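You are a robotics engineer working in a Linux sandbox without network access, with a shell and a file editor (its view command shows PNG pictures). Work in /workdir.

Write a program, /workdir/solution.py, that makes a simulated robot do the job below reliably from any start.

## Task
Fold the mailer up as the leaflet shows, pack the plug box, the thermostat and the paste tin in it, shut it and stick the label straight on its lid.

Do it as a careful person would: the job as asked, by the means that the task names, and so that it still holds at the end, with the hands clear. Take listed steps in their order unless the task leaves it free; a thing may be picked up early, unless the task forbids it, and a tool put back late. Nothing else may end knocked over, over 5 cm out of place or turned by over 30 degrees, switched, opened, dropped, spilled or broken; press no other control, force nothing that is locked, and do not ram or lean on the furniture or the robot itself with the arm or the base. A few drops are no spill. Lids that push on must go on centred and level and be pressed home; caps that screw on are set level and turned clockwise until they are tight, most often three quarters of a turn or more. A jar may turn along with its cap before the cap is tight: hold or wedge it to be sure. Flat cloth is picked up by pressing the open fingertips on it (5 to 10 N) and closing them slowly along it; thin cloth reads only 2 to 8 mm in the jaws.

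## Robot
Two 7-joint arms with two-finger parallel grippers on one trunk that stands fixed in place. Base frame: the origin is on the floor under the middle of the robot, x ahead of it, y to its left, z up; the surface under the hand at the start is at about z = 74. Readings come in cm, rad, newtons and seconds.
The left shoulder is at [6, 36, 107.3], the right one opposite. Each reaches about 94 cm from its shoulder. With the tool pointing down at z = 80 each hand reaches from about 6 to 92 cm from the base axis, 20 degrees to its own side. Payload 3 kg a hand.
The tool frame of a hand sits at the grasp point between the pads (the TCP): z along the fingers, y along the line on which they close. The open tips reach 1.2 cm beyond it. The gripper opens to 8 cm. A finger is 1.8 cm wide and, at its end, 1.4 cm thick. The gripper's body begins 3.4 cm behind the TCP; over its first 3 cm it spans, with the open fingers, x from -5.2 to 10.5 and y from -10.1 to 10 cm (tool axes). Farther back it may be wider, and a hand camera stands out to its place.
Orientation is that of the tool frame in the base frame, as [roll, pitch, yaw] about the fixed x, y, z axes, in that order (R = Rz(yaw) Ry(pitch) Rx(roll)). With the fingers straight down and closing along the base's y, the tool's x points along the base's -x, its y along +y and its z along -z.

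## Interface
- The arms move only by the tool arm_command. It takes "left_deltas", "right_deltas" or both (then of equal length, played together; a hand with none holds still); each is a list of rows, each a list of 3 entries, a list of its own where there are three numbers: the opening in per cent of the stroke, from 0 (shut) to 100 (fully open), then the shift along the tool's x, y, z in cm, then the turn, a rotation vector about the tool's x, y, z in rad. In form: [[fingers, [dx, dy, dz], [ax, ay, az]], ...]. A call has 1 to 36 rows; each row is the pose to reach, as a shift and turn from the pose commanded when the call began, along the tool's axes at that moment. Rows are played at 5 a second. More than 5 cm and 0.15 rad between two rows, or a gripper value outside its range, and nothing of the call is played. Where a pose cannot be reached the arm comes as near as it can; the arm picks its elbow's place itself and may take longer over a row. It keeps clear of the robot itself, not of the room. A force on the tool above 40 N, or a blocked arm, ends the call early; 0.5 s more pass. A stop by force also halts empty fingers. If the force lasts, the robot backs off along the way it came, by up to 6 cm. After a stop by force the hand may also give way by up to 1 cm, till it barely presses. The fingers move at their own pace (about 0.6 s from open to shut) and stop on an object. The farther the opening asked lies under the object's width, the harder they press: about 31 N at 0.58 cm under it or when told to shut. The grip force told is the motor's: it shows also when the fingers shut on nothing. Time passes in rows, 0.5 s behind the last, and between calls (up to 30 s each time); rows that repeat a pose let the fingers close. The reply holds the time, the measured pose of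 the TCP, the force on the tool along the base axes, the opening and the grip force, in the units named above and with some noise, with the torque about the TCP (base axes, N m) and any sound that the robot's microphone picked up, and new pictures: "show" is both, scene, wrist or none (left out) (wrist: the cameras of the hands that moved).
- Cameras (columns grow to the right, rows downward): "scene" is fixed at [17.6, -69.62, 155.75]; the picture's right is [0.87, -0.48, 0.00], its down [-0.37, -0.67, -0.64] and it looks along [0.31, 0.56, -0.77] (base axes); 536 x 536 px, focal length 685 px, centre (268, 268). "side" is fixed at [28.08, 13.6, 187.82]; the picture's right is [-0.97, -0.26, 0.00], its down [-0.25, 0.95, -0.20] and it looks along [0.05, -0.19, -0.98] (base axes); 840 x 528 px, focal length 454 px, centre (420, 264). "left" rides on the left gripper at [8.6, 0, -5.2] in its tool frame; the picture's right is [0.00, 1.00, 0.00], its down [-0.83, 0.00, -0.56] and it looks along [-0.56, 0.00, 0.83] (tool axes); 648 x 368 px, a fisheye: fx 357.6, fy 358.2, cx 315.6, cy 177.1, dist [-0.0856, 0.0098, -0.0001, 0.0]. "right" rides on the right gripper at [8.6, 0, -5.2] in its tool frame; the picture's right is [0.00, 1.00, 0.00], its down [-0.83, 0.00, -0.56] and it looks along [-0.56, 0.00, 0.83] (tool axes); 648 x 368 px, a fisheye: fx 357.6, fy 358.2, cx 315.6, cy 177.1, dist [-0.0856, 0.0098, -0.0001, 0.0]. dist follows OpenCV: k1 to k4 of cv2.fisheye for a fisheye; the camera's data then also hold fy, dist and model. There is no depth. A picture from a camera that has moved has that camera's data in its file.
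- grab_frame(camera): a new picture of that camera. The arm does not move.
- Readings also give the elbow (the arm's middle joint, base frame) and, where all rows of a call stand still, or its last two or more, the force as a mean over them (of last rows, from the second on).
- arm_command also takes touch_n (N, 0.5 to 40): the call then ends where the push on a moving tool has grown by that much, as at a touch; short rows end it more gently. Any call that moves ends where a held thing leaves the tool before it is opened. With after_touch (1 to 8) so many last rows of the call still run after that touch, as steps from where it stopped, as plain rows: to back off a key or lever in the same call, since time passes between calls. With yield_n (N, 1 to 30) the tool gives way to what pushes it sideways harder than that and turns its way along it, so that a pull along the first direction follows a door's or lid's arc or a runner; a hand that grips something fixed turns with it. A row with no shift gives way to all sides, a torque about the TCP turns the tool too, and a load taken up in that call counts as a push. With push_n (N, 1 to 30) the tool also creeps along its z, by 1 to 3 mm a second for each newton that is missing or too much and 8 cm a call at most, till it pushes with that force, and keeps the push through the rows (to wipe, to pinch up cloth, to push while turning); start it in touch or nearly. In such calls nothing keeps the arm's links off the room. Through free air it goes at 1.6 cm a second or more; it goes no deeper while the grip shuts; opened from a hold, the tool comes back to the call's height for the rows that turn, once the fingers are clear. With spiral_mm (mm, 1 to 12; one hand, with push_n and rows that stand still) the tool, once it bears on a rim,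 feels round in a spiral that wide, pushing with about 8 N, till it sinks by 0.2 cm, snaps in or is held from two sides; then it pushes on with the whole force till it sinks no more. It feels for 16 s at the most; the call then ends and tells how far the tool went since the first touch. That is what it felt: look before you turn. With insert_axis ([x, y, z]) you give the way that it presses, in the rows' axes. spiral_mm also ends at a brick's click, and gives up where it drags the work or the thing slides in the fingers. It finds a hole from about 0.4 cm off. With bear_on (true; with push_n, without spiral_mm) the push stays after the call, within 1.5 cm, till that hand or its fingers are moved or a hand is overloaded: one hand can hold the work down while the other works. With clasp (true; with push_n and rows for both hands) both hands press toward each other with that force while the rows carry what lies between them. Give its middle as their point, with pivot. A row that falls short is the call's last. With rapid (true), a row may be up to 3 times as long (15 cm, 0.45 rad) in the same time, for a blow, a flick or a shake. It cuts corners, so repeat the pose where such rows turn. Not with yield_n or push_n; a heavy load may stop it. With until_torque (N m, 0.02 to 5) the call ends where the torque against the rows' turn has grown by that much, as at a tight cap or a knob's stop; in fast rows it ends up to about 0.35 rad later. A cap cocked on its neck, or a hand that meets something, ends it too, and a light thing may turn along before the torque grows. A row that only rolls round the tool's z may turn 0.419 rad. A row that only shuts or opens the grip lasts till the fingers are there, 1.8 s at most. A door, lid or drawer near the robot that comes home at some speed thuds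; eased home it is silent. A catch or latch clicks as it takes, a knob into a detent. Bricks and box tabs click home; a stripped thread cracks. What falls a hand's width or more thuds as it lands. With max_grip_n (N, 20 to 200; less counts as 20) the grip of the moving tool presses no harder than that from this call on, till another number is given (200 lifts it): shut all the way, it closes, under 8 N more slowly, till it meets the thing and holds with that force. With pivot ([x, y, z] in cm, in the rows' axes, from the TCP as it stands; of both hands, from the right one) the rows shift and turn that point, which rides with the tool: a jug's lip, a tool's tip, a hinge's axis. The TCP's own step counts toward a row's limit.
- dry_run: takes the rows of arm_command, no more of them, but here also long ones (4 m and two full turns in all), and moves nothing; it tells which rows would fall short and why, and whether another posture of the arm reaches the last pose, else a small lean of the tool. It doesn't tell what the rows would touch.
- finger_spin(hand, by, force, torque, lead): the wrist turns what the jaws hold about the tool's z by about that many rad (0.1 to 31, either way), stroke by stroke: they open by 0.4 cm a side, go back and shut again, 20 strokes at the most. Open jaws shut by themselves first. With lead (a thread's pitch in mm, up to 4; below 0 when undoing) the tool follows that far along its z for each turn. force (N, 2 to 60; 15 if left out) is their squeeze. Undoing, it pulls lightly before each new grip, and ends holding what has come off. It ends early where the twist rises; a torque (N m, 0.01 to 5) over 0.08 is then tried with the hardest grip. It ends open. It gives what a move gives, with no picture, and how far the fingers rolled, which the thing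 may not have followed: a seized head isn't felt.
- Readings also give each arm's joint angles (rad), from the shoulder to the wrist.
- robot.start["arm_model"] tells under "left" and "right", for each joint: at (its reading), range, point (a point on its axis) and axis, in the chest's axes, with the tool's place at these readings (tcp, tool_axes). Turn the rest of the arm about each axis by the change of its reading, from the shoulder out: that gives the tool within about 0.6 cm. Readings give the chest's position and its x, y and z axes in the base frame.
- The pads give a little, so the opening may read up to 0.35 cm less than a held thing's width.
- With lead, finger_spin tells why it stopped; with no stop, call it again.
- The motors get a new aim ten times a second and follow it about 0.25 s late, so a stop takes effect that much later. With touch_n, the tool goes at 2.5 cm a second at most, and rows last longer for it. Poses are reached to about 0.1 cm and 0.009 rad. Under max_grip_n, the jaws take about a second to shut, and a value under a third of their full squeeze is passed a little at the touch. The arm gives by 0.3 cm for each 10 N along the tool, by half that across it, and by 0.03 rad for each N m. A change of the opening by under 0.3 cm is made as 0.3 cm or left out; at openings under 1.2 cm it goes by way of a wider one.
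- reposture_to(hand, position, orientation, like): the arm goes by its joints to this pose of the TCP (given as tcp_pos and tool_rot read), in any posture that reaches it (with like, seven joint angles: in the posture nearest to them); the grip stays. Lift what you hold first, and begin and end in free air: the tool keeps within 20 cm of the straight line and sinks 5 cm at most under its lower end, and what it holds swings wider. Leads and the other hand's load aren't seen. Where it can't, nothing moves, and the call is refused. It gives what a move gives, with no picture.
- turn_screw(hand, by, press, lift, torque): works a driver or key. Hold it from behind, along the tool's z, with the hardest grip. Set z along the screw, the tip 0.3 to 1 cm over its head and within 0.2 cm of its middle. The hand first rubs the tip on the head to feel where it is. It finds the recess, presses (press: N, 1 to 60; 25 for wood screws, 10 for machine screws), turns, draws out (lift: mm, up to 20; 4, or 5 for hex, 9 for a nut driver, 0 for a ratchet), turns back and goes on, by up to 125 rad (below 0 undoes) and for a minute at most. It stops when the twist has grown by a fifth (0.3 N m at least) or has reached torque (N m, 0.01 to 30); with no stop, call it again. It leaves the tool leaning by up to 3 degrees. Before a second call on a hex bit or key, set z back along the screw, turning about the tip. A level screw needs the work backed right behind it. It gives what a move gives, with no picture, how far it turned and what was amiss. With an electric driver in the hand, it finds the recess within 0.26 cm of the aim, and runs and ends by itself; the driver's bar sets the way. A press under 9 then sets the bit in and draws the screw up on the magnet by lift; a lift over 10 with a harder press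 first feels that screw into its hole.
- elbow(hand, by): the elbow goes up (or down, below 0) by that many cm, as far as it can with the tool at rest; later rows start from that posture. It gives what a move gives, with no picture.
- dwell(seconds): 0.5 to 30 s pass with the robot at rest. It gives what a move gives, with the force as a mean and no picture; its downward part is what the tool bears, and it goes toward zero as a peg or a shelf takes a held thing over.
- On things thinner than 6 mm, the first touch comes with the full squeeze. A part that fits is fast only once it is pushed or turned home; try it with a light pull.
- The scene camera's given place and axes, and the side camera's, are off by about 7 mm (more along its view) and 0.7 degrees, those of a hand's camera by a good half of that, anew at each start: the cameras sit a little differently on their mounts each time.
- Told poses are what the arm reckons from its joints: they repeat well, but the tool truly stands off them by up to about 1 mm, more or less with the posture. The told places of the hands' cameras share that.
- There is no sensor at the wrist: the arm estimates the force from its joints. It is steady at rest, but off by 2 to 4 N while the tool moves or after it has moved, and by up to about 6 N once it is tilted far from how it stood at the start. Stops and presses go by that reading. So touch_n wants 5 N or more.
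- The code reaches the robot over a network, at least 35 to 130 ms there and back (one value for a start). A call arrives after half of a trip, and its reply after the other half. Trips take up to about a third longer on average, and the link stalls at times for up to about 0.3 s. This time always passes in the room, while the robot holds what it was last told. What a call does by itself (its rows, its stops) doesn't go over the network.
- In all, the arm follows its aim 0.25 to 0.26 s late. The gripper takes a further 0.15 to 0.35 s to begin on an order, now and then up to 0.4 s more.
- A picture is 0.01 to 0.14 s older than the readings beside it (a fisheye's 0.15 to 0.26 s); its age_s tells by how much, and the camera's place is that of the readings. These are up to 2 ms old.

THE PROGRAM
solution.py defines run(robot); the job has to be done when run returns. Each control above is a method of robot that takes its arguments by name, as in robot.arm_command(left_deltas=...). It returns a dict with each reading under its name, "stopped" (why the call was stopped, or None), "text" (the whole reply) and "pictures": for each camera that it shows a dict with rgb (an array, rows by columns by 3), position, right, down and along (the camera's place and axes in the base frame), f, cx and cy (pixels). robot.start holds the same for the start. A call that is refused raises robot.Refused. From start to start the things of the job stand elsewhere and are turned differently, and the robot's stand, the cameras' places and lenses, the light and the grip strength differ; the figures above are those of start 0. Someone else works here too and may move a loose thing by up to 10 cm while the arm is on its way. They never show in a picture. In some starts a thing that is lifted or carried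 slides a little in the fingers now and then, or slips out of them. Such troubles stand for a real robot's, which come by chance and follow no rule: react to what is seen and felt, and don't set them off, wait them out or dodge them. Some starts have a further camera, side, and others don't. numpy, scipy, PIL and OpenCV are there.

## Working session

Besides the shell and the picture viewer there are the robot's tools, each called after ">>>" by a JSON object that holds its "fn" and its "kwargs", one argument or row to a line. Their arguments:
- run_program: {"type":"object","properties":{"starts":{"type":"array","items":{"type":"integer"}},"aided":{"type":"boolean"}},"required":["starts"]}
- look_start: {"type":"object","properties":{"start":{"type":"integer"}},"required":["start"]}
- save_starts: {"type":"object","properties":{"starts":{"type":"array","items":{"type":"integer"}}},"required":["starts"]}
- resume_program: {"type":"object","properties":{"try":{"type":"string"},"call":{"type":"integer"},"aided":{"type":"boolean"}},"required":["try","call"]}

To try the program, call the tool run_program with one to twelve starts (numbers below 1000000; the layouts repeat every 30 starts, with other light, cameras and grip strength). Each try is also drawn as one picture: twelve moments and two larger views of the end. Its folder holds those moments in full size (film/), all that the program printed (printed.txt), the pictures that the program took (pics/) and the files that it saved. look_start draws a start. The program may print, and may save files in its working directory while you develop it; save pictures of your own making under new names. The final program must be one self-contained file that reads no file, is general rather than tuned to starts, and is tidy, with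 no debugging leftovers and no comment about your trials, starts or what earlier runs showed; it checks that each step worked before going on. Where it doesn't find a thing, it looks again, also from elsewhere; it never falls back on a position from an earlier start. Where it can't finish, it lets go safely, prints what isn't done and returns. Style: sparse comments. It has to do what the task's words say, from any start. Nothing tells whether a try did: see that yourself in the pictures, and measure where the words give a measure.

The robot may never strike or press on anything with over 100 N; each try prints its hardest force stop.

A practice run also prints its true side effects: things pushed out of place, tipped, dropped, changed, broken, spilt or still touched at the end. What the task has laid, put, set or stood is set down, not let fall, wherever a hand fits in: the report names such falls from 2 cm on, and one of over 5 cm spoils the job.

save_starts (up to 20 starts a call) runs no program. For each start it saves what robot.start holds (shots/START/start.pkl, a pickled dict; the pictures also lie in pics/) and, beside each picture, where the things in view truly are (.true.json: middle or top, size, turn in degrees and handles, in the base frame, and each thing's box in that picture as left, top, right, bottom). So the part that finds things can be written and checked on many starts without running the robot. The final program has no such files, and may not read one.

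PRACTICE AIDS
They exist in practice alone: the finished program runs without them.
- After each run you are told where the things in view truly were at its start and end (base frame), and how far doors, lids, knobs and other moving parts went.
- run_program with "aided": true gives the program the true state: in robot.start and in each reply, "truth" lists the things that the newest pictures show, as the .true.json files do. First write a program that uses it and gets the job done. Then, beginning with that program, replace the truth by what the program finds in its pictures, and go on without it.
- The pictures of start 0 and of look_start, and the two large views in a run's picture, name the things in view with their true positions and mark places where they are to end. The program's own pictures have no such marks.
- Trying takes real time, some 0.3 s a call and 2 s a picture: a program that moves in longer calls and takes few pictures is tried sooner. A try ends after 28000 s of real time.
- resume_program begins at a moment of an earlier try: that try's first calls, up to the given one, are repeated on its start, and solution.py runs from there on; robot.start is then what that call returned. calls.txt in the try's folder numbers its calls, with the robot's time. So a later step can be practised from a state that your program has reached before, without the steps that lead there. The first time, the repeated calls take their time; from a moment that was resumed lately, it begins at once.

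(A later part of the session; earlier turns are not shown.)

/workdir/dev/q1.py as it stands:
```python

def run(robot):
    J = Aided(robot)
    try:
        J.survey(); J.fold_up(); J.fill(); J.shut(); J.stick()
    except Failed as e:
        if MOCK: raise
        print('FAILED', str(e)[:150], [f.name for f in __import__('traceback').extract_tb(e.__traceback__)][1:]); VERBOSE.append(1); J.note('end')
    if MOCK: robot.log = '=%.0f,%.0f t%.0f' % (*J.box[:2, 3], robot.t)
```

```bash
cd /workdir; ls; wc -l src/*.py dev/aid.py dev/mock.py dev/q1.py; cat mk all; cat src/a_core.py
```

```text
all
bak
dev
log.pkl
mk
pics
runs
shots
solution.py
src
start0
  271 src/a_core.py
  181 src/b_rig.py
  302 src/c_eye.py
  816 src/d_job.py
   91 dev/aid.py
  102 dev/mock.py
    9 dev/q1.py
 1772 total
#!/bin/bash
# mk part [mock args]: builds solution.py from src + dev/aid.py + dev/part.py
cd /workdir; p=$1; shift; cat src/[a-y]_*.py dev/aid.py dev/$p.py > solution.py; [ $# -gt 0 ] && python dev/mock.py "$@" | grep -i mock; true
#!/bin/bash
# all PART [starts]: mock on many layouts
cd /workdir; ./mk $1; shift; L=${@:-$(seq 0 29)}
echo $L | tr ' ' '\n' | xargs -P2 -I{} sh -c 'OMP_NUM_THREADS=1 python dev/mock.py {} > /tmp/m{}.txt 2>&1'; for n in $L; do grep -E '^mock|Error|File' /tmp/m$n.txt | cut -c6-${W:-400}; done
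"""Folds a roll-end mailer, packs it, shuts it and labels it. Lengths in cm, fold angles in degrees."""
import re
from itertools import product

import cv2
import numpy as np
from scipy.spatial import cKDTree
from scipy.spatial.transform import Rotation

TABLE = 74.0
TIP, HEEL = 1.22, -0.55
HANDS = ('left', 'right')
OTHER = {'left': 'right', 'right': 'left'}
SIDE = {'left': -1, 'right': 1}
EX, EY, EZ = np.eye(3)


class Failed(Exception):
    pass


# ---------------------------------------------------------------- geometry

def vec(*a):
    return np.array(a, float)


def unit(v):
    return np.asarray(v, float) / np.linalg.norm(v)


def sin(deg):
    return np.sin(np.radians(deg))


def cos(deg):
    return np.cos(np.radians(deg))


def wrap(deg, period=360):
    return (deg + period / 2) % period - period / 2


def span(a, b, step):
    return np.linspace(a, b, max(1, int(np.ceil(abs(b - a) / step))) + 1)


def rotvec(T):
    return Rotation.from_matrix(T[:3, :3]).as_rotvec()


def shift(*p):
    T = np.eye(4)
    T[:3, 3] = np.hstack(p)
    return T


def turn(axis, deg, about=(0, 0, 0)):
    T = np.eye(4)
    T[:3, :3] = cv2.Rodrigues(unit(axis) * np.radians(deg))[0]
    T[:3, 3] = about - T[:3, :3] @ about
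    return T


def inv(T):
    out = np.eye(4)
    out[:3, :3] = T[:3, :3].T
    out[:3, 3] = -T[:3, :3].T @ T[:3, 3]
    return out


def apply(T, points):
    return np.asarray(points, float) @ T[:3, :3].T + T[:3, 3]


def on_table(x, y, yaw):
    return shift(x, y, TABLE) @ turn(EZ, yaw)


def yaw_of(T):
    return np.degrees(np.arctan2(T[1, 0], T[0, 0]))


def tool(point, z, x, at=(0, 0, 0)):
    """The tool pose with these z and x axes that puts its own point `at` on `point`."""
    z = unit(z)
    x = unit(x - z * np.dot(x, z))
    T = np.eye(4)
    T[:3, :3] = np.column_stack([x, np.cross(z, x), z])
    T[:3, 3] = point - T[:3, :3] @ at
    return T


def between(A, B, step=4.0, angle=8.0):
    """Poses on the straight way from A (left out) to B."""
    r, d = rotvec(inv(A) @ B), B[:3, 3] - A[:3, 3]
    n = max(1, int(np.ceil(max(np.linalg.norm(d) / step, np.degrees(np.linalg.norm(r)) / angle) - 1e-6)))
    out = []
    for k in range(1, n + 1):
        T = shift(d * k / n) @ A
        T[:3, :3] = A[:3, :3] @ cv2.Rodrigues(r * k / n)[0]
        out.append(T)
    return out


def mirrored(T, s):
    """A tool pose for the mailer's right side (s = 1) or its mirror image on the left (s = -1)."""
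    return np.diag([s, 1, 1, 1.0]) @ T @ np.diag([1, s, 1, 1.0])


# ---------------------------------------------------------------- the mailer
# Its frame: origin on the table under the floor's middle, x along the walls with the ears, y toward the lid.

CARD = 0.3
HALF_X, HALF_Y, WALL, LID, TUCK = 9.33, 6.15, 6.5, 11.98, 5.87


def _panels():
    def both(half):
        return half + [(-x, y) for x, y in half[::-1]]

    ear = [(9, 6.5), (14.7, 6.7), (14.7, 10.9), (12.2, 12.25), (9, 12.4)]
    wing = [(8.22, 13), (9.7, 13.4), (11.2, 14.5), (12.6, 16.1), (13.8, 18.15), (13.8, 22.05), (8.22, 24.02)]
    table = {
        'floor': (None, (0, 0), EX, both([(HALF_X, -HALF_Y), (HALF_X, HALF_Y)])),
        'front': ('floor', (0, -HALF_Y), -EX, both([(9, -12.65), (9, -HALF_Y)])),
        'back': ('floor', (0, HALF_Y), EX, both([(9, HALF_Y), (9, 12.65)])),
        'lid': ('back', (0, 12.65), EX, both([(8.22, 12.65), (8.22, 24.63)])),
        'tuck': ('lid', (0, 24.63), EX, both([(7.72, 24.63), (7.7, 28.7), (7.15, 29.95), (5.8, 30.6)])),
    }
    for side, s in SIDE.items():
        for name, parent, x, outline in (
                ('front ear', 'front', 9, [(x, -y) for x, y in ear]),
                ('back ear', 'back', 9, ear),
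                ('wing', 'lid', 8.22, wing),
                ('outer', 'floor', HALF_X, [(HALF_X, -6.2), (15.83, -6.2), (15.83, 6.2), (HALF_X, 6.2)]),
                ('top', side + ' outer', 15.83, [(15.83, -5.9), (16.52, -5.8), (16.52, 5.8), (15.83, 5.9)]),
                ('inner', side + ' top', 16.52, [(16.52, -5.8), (22.95, -5.5), (22.95, 5.5), (16.52, 5.8)])):
            table[f'{side} {name}'] = (parent, (s * x, 0), -s * EY, [(s * x, y) for x, y in outline])
    return {name: (parent, vec(*hinge, CARD / 2), axis, np.array([(x, y, CARD / 2) for x, y in outline]))
            for name, (parent, hinge, axis, outline) in table.items()}


PANELS = _panels()


def panel_frames(folds):
    """For each panel the motion that takes it from the flat blank to its folded place."""
    frames = {None: np.eye(4)}
    for name, (parent, hinge, axis, _) in PANELS.items():
        frames[name] = frames[parent] @ turn(axis, folds.get(name, 0), hinge)
    del frames[None]
    return frames


# ---------------------------------------------------------------- the arms

class Arm:
    """Kinematics of one arm, to tell beforehand which ways it can go."""

    def __init__(self, start, hand):
        model = start['arm_model'][hand]
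        chest = shift(start['chest position'])
        chest[:3, :3] = np.array(start['chest axes']).T
        self.q0 = np.array(model['at'])
        self.low, self.high = np.array(model['range']).T
        self.points = apply(chest, model['point'])
        self.axes = np.array(model['axis']) @ chest[:3, :3].T
        self.tool0 = chest @ shift(model['tcp'])
        self.tool0[:3, :3] = chest[:3, :3] @ np.array(model['tool_axes']).T
        self.inward = SIDE[hand] * np.sign(self.axes[5, 1])

    def forward(self, q):
        T, points, axes = np.eye(4), np.empty((7, 3)), np.empty((7, 3))
        for i in range(7):
            points[i], axes[i] = apply(T, self.points[i]), T[:3, :3] @ self.axes[i]
            T = T @ turn(self.axes[i], np.degrees(q[i] - self.q0[i]), self.points[i])
        return T @ self.tool0, points, axes

    def solve(self, goal, q):
        """Joint angles near q that reach the goal, or None. Like the robot, it favours a high elbow."""
        low, high = self.low + 0.04, self.high - 0.04
        for k in range(25):
            T, points, axes = self.forward(q)
            error = np.r_[(goal[:3, 3] - T[:3, 3]) / 30, rotvec(goal @ inv(T))]
            if k and np.abs(error).max() < 0.002:
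                return q
            ease = np.eye(7)[2] * np.clip(-0.3 * q[2], -0.1, 0.1) * (k == 0)
            J = np.vstack([np.cross(axes, T[:3, 3] - points).T / 30, axes.T])
            free = np.ones(7)
            for _ in range(2):
                Jf = J * free
                step = ease + Jf.T @ np.linalg.solve(Jf @ Jf.T + 1e-3 * np.eye(6), error - J @ ease)
                free = free * ~((q + step < low) | (q + step > high))
            q = np.clip(q + step * min(1, 0.3 / (np.abs(step).max() + 1e-9)), low, high)
        return None

    def follow(self, poses, q):
        """Joint angles along a dense way, or None."""
        out = []
        for T in poses:
            q = self.solve(T, q)
            if q is None:
                return None
            out.append(q)
        return out

    def balls(self, q):
        """Spheres (x, y, z, r) round the arm, from the elbow to the flange."""
        T, points, axes = self.forward(q)
        elbow, wrist, cover = points[3], points[4], axes[5] * self.inward
        ahead = unit(np.sign(axes[4] @ (wrist - elbow)) * axes[4])
        out = [(*elbow, 8.5), (*(elbow + points[1]) / 2, 8)]
        out += [(*(wrist - ahead * d), 6.2) for d in (0, 20, 26, 32, 38)]
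        out += [(*(wrist - ahead * d + cover * c), 5) for d, c in ((0, 7.5), (7, 8), (14, 6.5), (20, 4))]
        out += [(*apply(T, (0, 0, -d)), 5) for d in (13, 17, 21, 25)]
        return np.array(out)


def hand_boxes(opening):
    """Boxes (low corner, high corner) round the gripper in its tool frame; the fingers come first."""
    g = opening / 25
    fingers = [((-0.9, g, HEEL), (0.9, g + 1.45, TIP)), ((-1.05, g, -1.5), (1.05, g + 2.05, HEEL)),
               ((-1.05, g, -3.4), (1.05, g + 2.65, -1.5))]
    fingers += [((a[0], -b[1], a[2]), (b[0], -a[1], b[2])) for a, b in fingers]
    return np.array(fingers + [((-2, -10.2, -5), (2, 10.2, -3.4)), ((-3.1, -10.2, -10.4), (3.1, 10.2, -5)),
                               ((-5.2, -1.5, -9), (-2, 1.5, -5.3)), ((7, -1.4, -7.6), (10.5, 1.4, -4)),
                               ((3, -0.7, -9.6), (7.5, 0.7, -6.6))])


def box_points(boxes, gap):
    out = []
    for low, high in boxes:
        grid = np.stack(np.meshgrid(*[span(a, b, gap) for a, b in zip(low, high)]), -1).reshape(-1, 3)
        out.append(grid[((grid == low) | (grid == high)).any(1)])
    return np.vstack(out)


HAND_BOXES = np.array([*hand_boxes(100), ((-4.2, -4.2, -29), (4.2, 4.2, -10.4))])
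HAND = box_points(HAND_BOXES, 2)


def box_distance(points, boxes):
    """Signed distance of each point from the nearest box."""
    d = np.maximum(boxes[:, 0] - points[:, None], points[:, None] - boxes[:, 1])
    return (np.linalg.norm(np.maximum(d, 0), axis=2) + np.minimum(d.max(2), 0)).min(1)


def leaning(azimuth, lean, spin):
    """The tool's turn when it leans toward that azimuth; at spin 0 its camera is on top."""
    d = vec(cos(azimuth), sin(azimuth), 0)
    return tool(vec(0, 0, 0), -d * sin(lean) - EZ * cos(lean), -d * cos(lean) + EZ * sin(lean)) @ turn(EZ, spin)


def outer_face(name, gap=0.25):
    outline = PANELS[name][3][:, :2].astype(np.float32)
    grid = np.stack(np.meshgrid(*map(span, outline.min(0), outline.max(0), (gap, gap))), -1).reshape(-1, 2)
    return np.array([(x, y, 0) for x, y in grid if cv2.pointPolygonTest(outline, (float(x), float(y)), True) > -0.01])


FACES = {name: outer_face(name) for name in PANELS}


def against(R, name, point, folds):
    """The tool, turned by R, with its shut fingers just touching a panel's outer face, their tip over that point."""
    F = panel_frames(folds)[name]
    face, fingers = apply(F, FACES[name]), hand_boxes(0)[:6]
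    T = shift(apply(F, (*point, -7))) @ R @ shift(0, 0, -TIP)
    for _ in range(16):
        T = shift(F[:3, 2] * box_distance(apply(inv(T), face), fingers).min()) @ T
    return T
```

```bash
cd /workdir; cat src/b_rig.py
```

```text
# ---------------------------------------------------------------- moving

class Stopped(Failed):
    pass


def upright(T):
    """The nearest pose with the fingers straight down."""
    axis = np.cross(T[:3, 2], -EZ)
    if np.linalg.norm(axis) < 1e-4:
        return T.copy()
    return turn(axis, np.degrees(np.arccos(np.clip(-T[2, 2], -1, 1))), T[:3, 3]) @ T


def raised(T, z):
    return shift(0, 0, max(0, z - T[2, 3])) @ T


def back_off(T, d):
    return T @ shift(0, 0, -d)


def dense(start, poses, step=4.0, angle=7.5):
    out = [start]
    for T in poses:
        out += between(out[-1], T, step, angle)
    return out[1:]


class Rig:
    """The robot with absolute poses (4 x 4, base frame) for rows. `obstacles` gives points to keep clear of."""

    def __init__(self, robot, obstacles):
        self.robot, self.reply, self.obstacles = robot, robot.start, obstacles
        self.arms = {h: Arm(robot.start, h) for h in HANDS}
        self.aim = {h: self.pose(h) for h in HANDS}
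        self.strained, self.heard = set(), ''
        self.opening = {h: 100.0 if self.width(h) > 7.5 else 12.5 * self.width(h) for h in HANDS}

    def pose(self, hand):
        T = shift(self.reply[hand + '_tcp_pos'])
        T[:3, :3] = Rotation.from_euler('xyz', self.reply[hand + '_tool_rot']).as_matrix()
        return T

    def joints(self, hand):
        return np.array(self.reply[hand + '_joint angles'])

    def width(self, hand):
        return self.reply[hand + '_grip_width']

    def force(self, hand):
        return np.array(self.reply[hand + '_wrist_force'])

    def picture(self, camera):
        return self.robot.grab_frame(camera=camera)['pictures'][camera]

    def wait(self, seconds):
        self.reply = self.robot.dwell(seconds=seconds)

    def play(self, rows, **options):
        """Plays rows (pose, opening) of one hand or both, in as few calls as may be."""
        count = max(map(len, rows.values()))
        rows = {h: r + r[-1:] * (count - len(r)) for h, r in rows.items()}
        done = 0
        while done < count:
            local = {h: [(inv(self.aim[h]) @ T, g) for T, g in r[done:done + 36]] for h, r in rows.items()}
            n = min(next((i for i, (D, _) in enumerate(r) if i and np.trace(D) < 1.8), len(r)) for r in local.values())
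            deltas = {h + '_deltas': [[float(g), D[:3, 3].tolist(), rotvec(D).tolist()] for D, g in r[:n]]
                      for h, r in local.items()}
            self.reply = self.robot.arm_command(**deltas, **options)
            self.heard += ''.join(re.findall('heard:.*', self.reply['text']))
            relaxed = re.search(r'row (\d+) \((\w+) hand\): the held thing left', self.reply['stopped'] or '')
            if relaxed and self.width(relaxed[2]) > CARD / 2:
                done += min(n, max(1, int(relaxed[1]) - 1))
                self.aim = {h: self.pose(h) for h in HANDS}
                rows = {h: self.rows(h, r[min(done, count - 1):]) for h, r in rows.items()}
                return self.play(rows, **options)
            done += n
            for h, r in rows.items():
                self.aim[h], self.opening[h] = r[done - 1]
            short = next((line for line in self.reply['text'].splitlines() if 'short' in line), None)
            if 'push_n' in options:
                self.strained |= set(rows)
            if self.reply['stopped'] or short or 'push_n' in options:
                for h in HANDS if self.reply['stopped'] else rows:
                    self.aim[h] = self.pose(h)
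            if self.reply['stopped'] or short:
                raise Stopped(self.reply['stopped'] or short)

    def rows(self, hand, way, step=4.0, angle=7.5):
        """A way is a list of poses or of (pose, opening); the opening changes evenly toward each."""
        out = [(self.aim[hand], self.opening[hand])]
        for goal in way:
            T0, g0 = out[-1]
            T, g = goal if isinstance(goal, tuple) else (goal, g0)
            poses = between(T0, T, step, angle)
            out += [(P, g0 + (g - g0) * (k + 1) / len(poses)) for k, P in enumerate(poses)]
        return out[1:]

    def go(self, hand, way, step=4.0, angle=7.5, **options):
        self.play({hand: self.rows(hand, way, step, angle)}, **options)

    def touch(self, hand, way, step, force=5):
        """Goes along the way till the hand meets something, and tells whether it did."""
        try:
            self.go(hand, way, step, touch_n=force)
        except Stopped as stop:
            if 'changed by' not in str(stop):
                raise
            return True
        return False

    def push(self, hand, way, force, direction, step=4.0, **options):
        self.go(hand, way, step, push_n=force, insert_axis=(direction @ self.aim[hand][:3, :3]).tolist(), **options)

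    def insist(self, action):
        """Repeats a move that a brief jolt has stopped."""
        for _ in range(3):
            try:
                return action()
            except Stopped:
                pass
        return action()

    def grip(self, hand, opening, **options):
        self.play({hand: [(self.aim[hand], opening)] * 3}, **options)

    def settle(self, hand, T, tolerance=0.03):
        """Takes out what the arm's own control leaves of the way to a pose."""
        for _ in range(4):
            error = T[:3, 3] - self.pose(hand)[:3, 3]
            if np.abs(error).max() < tolerance:
                return
            self.go(hand, [shift(np.clip(0.9 * error, -0.3, 0.3)) @ self.aim[hand]], step=0.15)

    def bear(self, hand, force):
        """Presses straight down, and keeps pressing while the other hand works."""
        self.insist(lambda: self.push(hand, [self.aim[hand]] * 10, force, -EZ, bear_on=True))

    def relax(self, hand):
        """Lifts a hand that has pressed: only in free air does its reading tell where the robot is aiming it."""
        if hand in self.strained:
            self.go(hand, [shift(0, 0, 3) @ self.aim[hand]], step=1)
            self.aim[hand] = self.pose(hand)
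            self.strained.remove(hand)

    def route(self, hand, way, height):
        """The way over `height` to the first pose, as clear as may be, from which the arm can go on through the rest."""
        T0, q0 = self.aim[hand], self.joints(hand)
        points = np.vstack([self.obstacles(), apply(self.aim[OTHER[hand]], HAND[::3])])

        def clearance(poses):
            return min(box_distance(apply(inv(T), points), HAND_BOXES).min() for T in poses)

        enough, choices = min(2, clearance([T0, way[0]]) - 0.3), []
        for top, cut, long in product((height, height + 7, height + 14), (0, 0.25), (False, True)):
            A, B = upright(raised(T0, top)), upright(raised(way[0], top))
            swing = wrap(yaw_of(B) - yaw_of(A))
            swing -= 360 * np.sign(swing) * long
            over = [shift(t * (B[:3, 3] - A[:3, 3])) @ turn(EZ, t * swing, A[:3, 3]) @ A for t in span(cut, 1 - cut, 0.25)]
            ends = [raised(T, min(top, T[2, 3] + 8, TABLE + 18 if cut else top)) for T in (T0, way[0])]
            lead = ends[:1] + over + ends[1:] + way[:1]
            if self.arms[hand].follow(dense(T0, lead + list(way[1:]), 8, 15), q0) is not None:
                choices.append((clearance(dense(T0, lead, 3, 15)), lead))
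                if choices[-1][0] > enough:
                    break
        return max(choices, key=lambda choice: choice[0])[1] if choices else None

    def travel(self, hand, way, height, opening=None):
        """Goes to the first pose of a way, in a posture that suits the rest of it."""
        self.relax(hand)
        lead = self.route(hand, way, height)
        if lead is None:
            raise Failed(f'the {hand} arm cannot reach there')
        self.go(hand, lead[:1] + [(T, self.opening[hand] if opening is None else opening) for T in lead[1:]], step=4.8)

    def rest(self, hand):
        """Takes a hand up and out of the other's way."""
        self.travel(hand, [tool(vec(42, -42 * SIDE[hand], TABLE + 34), -EZ, -EX)], TABLE + 30)
```

```bash
cd /workdir; cat src/c_eye.py
```

```text
# ---------------------------------------------------------------- seeing

CAMERA = tool(vec(8.6, 0, -5.2), vec(-0.56, 0, 0.83), EY)
BALL = np.array([unit(p) for p in box_points([((-1, -1, -1), (1, 1, 1))], 1)])


def viewpoint(target, azimuth, tilt, distance):
    """The tool pose from which its camera looks down on the target, tilted that far toward the azimuth."""
    d = vec(cos(azimuth), sin(azimuth), 0)
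    along = -d * sin(tilt) - EZ * cos(tilt)
    return tool(target - distance * along, along, np.cross(-d, along)) @ inv(CAMERA)


def nudge(x):
    T = shift(x[:3])
    T[:3, :3] = cv2.Rodrigues(np.radians(x[3:]))[0]
    return T


def ramp(values, low, high):
    return np.clip((values - low) / (high - low), 0, 1)


def slab(outline, low, high):
    return np.vstack([np.c_[outline[:, :2], np.full(len(outline), z)] for z in (low, high)])


SLABS = {name: slab(panel[3], 0, CARD) for name, panel in PANELS.items()}


def mailer_solids(box, folds):
    return [apply(box @ F, SLABS[name]) for name, F in panel_frames(folds).items()]


class Camera:
    """What is learnt of a hand's camera: how it sits on its mount, and the colour it gives the table."""

    def __init__(self):
        self.mount, self.table = np.eye(4), None


class View:
    """A picture from a hand's camera. `blocks` are convex solids that may hide what lies behind them."""

    def __init__(self, picture, camera, blocks):
        self.lens, self.camera, self.blocks = picture, camera, blocks
        self.told = shift(picture['position'])
        self.told[:3, :3] = np.column_stack([picture[axis] for axis in ('right', 'down', 'along')])
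        self.log = np.log(cv2.GaussianBlur(np.float32(picture['rgb']), (0, 0), 0.8) + 8)
        self.clear = np.float32(picture['rgb'].max(2) > 1)
        for block in blocks:
            near = self.local(block)
            if near[:, 2].max() > 1:
                corners = near[cv2.convexHull(self.flat(near), returnPoints=False)[:, 0]]
                corners[:, 2] = np.maximum(corners[:, 2], 1)
                rim = np.linspace(corners, np.roll(corners, -1, 0), 8, axis=1).reshape(-1, 3)
                cv2.fillPoly(self.clear, [np.int32(self.pixels(rim))], 0)
        self.clear = cv2.erode(self.clear, np.ones((9, 9), np.uint8), borderValue=0)

    def local(self, points):
        return apply(inv(self.told @ self.camera.mount), points)

    @staticmethod
    def flat(local):
        return np.float32(local[:, :2] / np.maximum(local[:, 2:], 1))

    def pixels(self, local):
        c, r = self.lens, np.hypot(local[..., 0], local[..., 1]) + 1e-9
        t = np.minimum(np.arctan2(r, local[..., 2]), 1.5)
        scale = t * np.polyval([*c['dist'][::-1], 1], t * t) / r
        return np.stack([c['cx'] + c['f'] * scale * local[..., 0], c['cy'] + c['fy'] * scale * local[..., 1]], -1) - 0.5

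    def project(self, points):
        return self.pixels(self.local(points))

    @staticmethod
    def sample(image, pixels):
        return cv2.remap(image, np.float32(pixels), None, cv2.INTER_LINEAR)

    def plan(self, image, grid):
        """The image at these points of the room, and which of them it shows."""
        pixels = self.project(grid)
        return self.sample(image, pixels), self.sample(self.clear, pixels) > 0.99

    def tint(self):
        """Log colours against those of the table."""
        return self.log - self.camera.table

    def card(self):
        red, green, blue = cv2.split(self.tint())
        return ramp(red - blue, 0.05, 0.4) * ramp(red - green, 0, 0.06)

    def hues(self):
        red, green, blue = cv2.split(self.tint())
        return {'red': ramp(red - green - np.maximum(green - blue, 0), 0.08, 0.25), 'steel': ramp(blue - red, 0, 0.1),
                'yellow': ramp(2 * green - red - blue, 0.12, 0.32), 'dark': ramp(-green, 0.2, 0.7)}

    def outline(self, solids, gap=0.5):
        """Points on the silhouette of convex solids, each as two of their corners and a share of the way between."""
        flat = self.flat(self.local(np.vstack(solids)))
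        first = np.cumsum([0] + [len(s) for s in solids])
        hulls = [a + cv2.convexHull(flat[a:b], returnPoints=False)[:, 0] for a, b in zip(first, first[1:])]
        i, j = np.hstack(hulls), np.hstack([np.roll(h, -1) for h in hulls])
        count = np.int32(np.linalg.norm(flat[j] - flat[i], axis=1) * 30 / gap + 0.5)
        share = np.hstack([(np.arange(n) + 0.5) / n for n in count if n])
        i, j = np.repeat(i, count), np.repeat(j, count)
        along = flat[j] - flat[i]
        outward = along[:, ::-1] * (1, -1) / np.linalg.norm(along, axis=1)[:, None]
        free = np.ones(len(i), bool)
        for reach in (0.003, 0.015):
            probe = flat[i] + share[:, None] * along + reach * outward
            for h in hulls:
                side, offset = np.roll(flat[h], -1, 0) - flat[h], probe[:, None] - flat[h]
                free &= (side[:, 0] * offset[..., 1] - side[:, 1] * offset[..., 0]).min(1) < 0
        return i[free], j[free], share[free, None]

    def edges(self, image, solids, reach):
        """Where the image steps down near the solids' silhouette: the points, their normals and the steps' places."""
        i, j, share = self.outline(solids)
        corners = np.vstack(solids)
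        points = corners[i] + share * (corners[j] - corners[i])
        pixels = self.project(points)
        along = self.project(points + 0.01 * (corners[j] - corners[i])) - pixels
        along /= np.linalg.norm(along, axis=1)[:, None] + 1e-12
        normal = along[:, ::-1] * (1, -1)
        offsets = np.arange(-reach - 4, reach + 5)
        lines = pixels[:, None] + offsets[:, None] * normal[:, None]
        profile = np.mean([self.sample(image, lines + k * along[:, None]) for k in (-2, 0, 2)], 0)
        seen = self.sample(self.clear, lines).min(1) > 0.99
        windows = np.lib.stride_tricks.sliding_window_view(profile, 9, axis=1)
        steps = windows @ vec(1, 1, 1, 1, 0, -1, -1, -1, -1) / 4
        best = (steps - 0.2 * np.abs(offsets[4:-4]) / reach).argmax(1)
        window = windows[np.arange(len(best)), best]
        high, low = window[:, :2].mean(1), window[:, -2:].mean(1)
        fine = ramp(window, low[:, None], np.maximum(high, low + 0.1)[:, None]).sum(1) - 4.5
        found = seen & (high - low > 0.4)
        place = (pixels * normal).sum(1) + offsets[4 + best] + fine
        return (i[found], j[found], share[found], normal[found], place[found]), seen.sum()


def fit(views, images, model, start, spread, reaches=(14, 8, 4, 3)):
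    """Fits the numbers of a model, which gives convex solids, to its edges in the views.

    Returns them, their standard errors and the share of the silhouette that was found in its place."""
    x = start = np.array(start, float)
    for reach in reaches:
        solids = model(x)
        marks, seen = zip(*(view.edges(image, solids, reach) for view, image in zip(views, images)))

        def misses(x):
            corners = np.vstack(model(x))
            return np.hstack([(view.project(corners[i] + share * (corners[j] - corners[i])) * normal).sum(1) - place
                              for view, (i, j, share, normal, place) in zip(views, marks)])

        for _ in range(3):
            miss = misses(x)
            J = np.column_stack([misses(x + 0.01 * step) - miss for step in np.eye(len(x))]) / 0.01
            for _ in range(4):
                weight = 0.2 / (1 + (miss / (0.3 * reach)) ** 2)
                H = J.T @ (J * weight[:, None]) + np.diag(np.power(spread, -2.0))
                step = -np.linalg.solve(H, J.T @ (weight * miss) + (x - start) / np.square(spread))
                x, miss = x + step, miss + J @ step
    return x, np.sqrt(np.diag(np.linalg.inv(H))), (np.abs(misses(x)) < 2).sum() / max(1, sum(seen))


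def table_grid(low, high, z, pitch):
    xs, ys = np.meshgrid(np.arange(low[0], high[0], pitch), np.arange(low[1], high[1], pitch), indexing='ij')
    return np.stack([xs, ys, np.full_like(xs, TABLE + z)], -1)


def mosaic(views, images, grid):
    """The mean of what the views show at these points, and how many of them show each."""
    plans = [view.plan(image, grid) for view, image in zip(views, images)]
    count = np.sum([seen for _, seen in plans], 0)
    total = np.sum([(plan.T * seen.T).T for plan, seen in plans], 0)
    return np.float32((total.T / np.maximum(count, 1).T).T), count


def stencil(polygons, yaw, radius, pitch):
    n = int(radius / pitch)
    out = np.zeros((2 * n + 1, 2 * n + 1), np.uint8)
    for polygon in polygons:
        points = apply(turn(EZ, yaw), polygon)[:, 1::-1] / pitch + n
        cv2.fillConvexPoly(out, np.int32(np.round(points * 16)), 1, shift=4)
    return np.float32(out)


def best_match(layers, stencils, yaws, grid):
    """The score and the pose at which the stencils, a function of the yaw, best match these layers of a plan."""
    best = -np.inf, None
    for yaw in yaws:
        score = sum(cv2.matchTemplate(layer, pattern, cv2.TM_CCORR) for layer, pattern in zip(layers, stencils(yaw)))
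        k = np.unravel_index(score.argmax(), score.shape) + (np.array(grid.shape[:2]) - score.shape) // 2
        if score.max() > best[0]:
            best = score.max(), on_table(*grid[k[0], k[1], :2], yaw)
    return best


def learn_table_colour(view):
    """The table is the commonest colour where the things lie, once the brown card is left out."""
    plan, seen = view.plan(view.log, table_grid((47, -45), (75, 52), 0, 0.5))
    colours = plan[seen]
    colours = colours[colours[:, 1] > np.median(colours[:, 1]) - 0.4]
    warmth = colours[:, 0] - colours[:, 2]
    view.camera.table = np.median(colours[np.abs(warmth - np.percentile(warmth, 25)) < 0.06], 0)


def spot_blank(views):
    """The flat blank's pose, roughly, wherever it lies."""
    grid = table_grid((-5, -65), (115, 85), CARD, 0.5)
    card, count = mosaic(views, [view.card() for view in views], grid)
    middle = vec(0, 8, 0)

    def stencils(yaw):
        inside = stencil([panel[3] - middle for panel in PANELS.values()], yaw, 30, 0.5)
        return [(2 * inside - cv2.dilate(inside, np.ones((11, 11)))) / inside.sum()]

    score, pose = best_match([np.float32((2 * card - 1) * (count > 0))], stencils, range(0, 360, 4), grid)
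    return pose @ shift(-middle), score


def disc(radius):
    return np.array([(radius * cos(a), radius * sin(a), 0) for a in range(0, 360, 10)])


def oblong(left, right, near, far):
    return np.array([(left, near, 0), (right, near, 0), (right, far, 0), (left, far, 0)])


# For each thing the height of its top and its patches there: a hue, an area and its surround, and their weights.
LOOKS = {
    'plug box': (1.8, [('red', oblong(-2.25, 0.25, -5.25, 5.25), oblong(-3, 1, -6, 6), 0.7, -0.7),
                       ('steel', oblong(0.25, 2.25, -5.25, 5.25), oblong(-0.5, 3, -6, 6), 0.4, -0.4)]),
    'paste tin': (2.4, [('yellow', disc(2.45), disc(3.2), 1, -1)]),
    'thermostat': (2.45, [('yellow', disc(1.8), disc(2.7), 2, -4), ('steel', disc(2.6), disc(3.2), 0.4, -0.4)]),
    'label': (7.5, [('dark', oblong(-3.8, 3.8, -1.5, 5.7), oblong(-5, 5, -1.5, 6.9), -1, 1)]),
}


def spot(name, view, low, high):
    """The score and the pose of the best match for a thing within this part of the table."""
    height, patches = LOOKS[name]
    hues = view.hues()
    yaws = range(0, 360, 5) if name in ('plug box', 'label') else [-90]

    def stencils(yaw):
        for _, area, surround, weight, counterweight in patches:
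            inner = stencil([area], yaw, 9, pitch)
            outer = stencil([surround], yaw, 9, pitch) - inner
            yield inner * (weight / inner.sum()) + outer * (counterweight / outer.sum())

    for pitch in (0.25, 0.07):
        grid = table_grid(np.subtract(low, 9), np.add(high, 9), height, pitch)
        layers = [np.multiply(*view.plan(hues[hue], grid)) for hue, *_ in patches]
        score, pose = best_match(layers, stencils, yaws, grid)
        low, high = pose[:2, 3] - 0.8, pose[:2, 3] + 0.8
        yaws = yaw_of(pose) + np.arange(-4, 4.1, 0.5) if len(yaws) > 1 else yaws
    if name == 'plug box' and yaw_of(pose) > 0:
        pose = pose @ turn(EZ, 180)
    return score, pose


def calibrate(views, box):
    """Finds the flat blank's pose together with the way that the cameras sit on their mounts."""
    cameras = list(dict.fromkeys(view.camera for view in views))

    def model(x):
        for camera, numbers in zip(cameras, x[3:].reshape(-1, 6)):
            camera.mount = nudge(numbers)
        return mailer_solids(on_table(*x[:3]), {})

    start = np.r_[box[:2, 3], yaw_of(box), np.zeros(6 * len(cameras))]
    spread = np.r_[3, 3, 10, np.full(6 * len(cameras), 0.4)]
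    x, _, share = fit(views, [view.card() for view in views], model, start, spread, (20, 12, 6, 3, 3))
    return on_table(*x[:3]), share


def track(view, box, folds):
    """The pose and the folds of the mailer near those given, and the share of its outline that was seen there."""
    names = list(folds)

    def model(x):
        return mailer_solids(on_table(*x[:3]), dict(zip(names, x[3:])))

    start = np.r_[box[:2, 3], yaw_of(box), list(folds.values())]
    x, _, share = fit([view], [view.card()], model, start, np.r_[1, 1, 3, np.full(len(names), 4)])
    return on_table(*x[:3]), dict(zip(names, x[3:])), share


def table_edges(views):
    """The x of the table's near edge and the y of its left one, by its dark rim."""
    grid = table_grid((20, -45), (70, 85), 0, 0.2)
    light, count = mosaic(views, [view.tint()[..., 1] for view in views], grid)
    light = np.ma.array(light, mask=count == 0)
    ahead = np.ma.median(light[:, :480], 1).filled(-9)
    rim = np.minimum(ahead[:-12], ahead[12:]) - np.where(ahead > -9, ahead, 9)[6:-6]
    near = 6 + rim[:160].argmax()
    across = np.ma.median(light[near + 15:near + 90], 0).filled(-9)
    left = 440 + np.argmax(across[440:] < across[430:-10] - 0.4)
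    return grid[near, 0, 0] - 0.5, grid[0, left, 1] + 0.8
```

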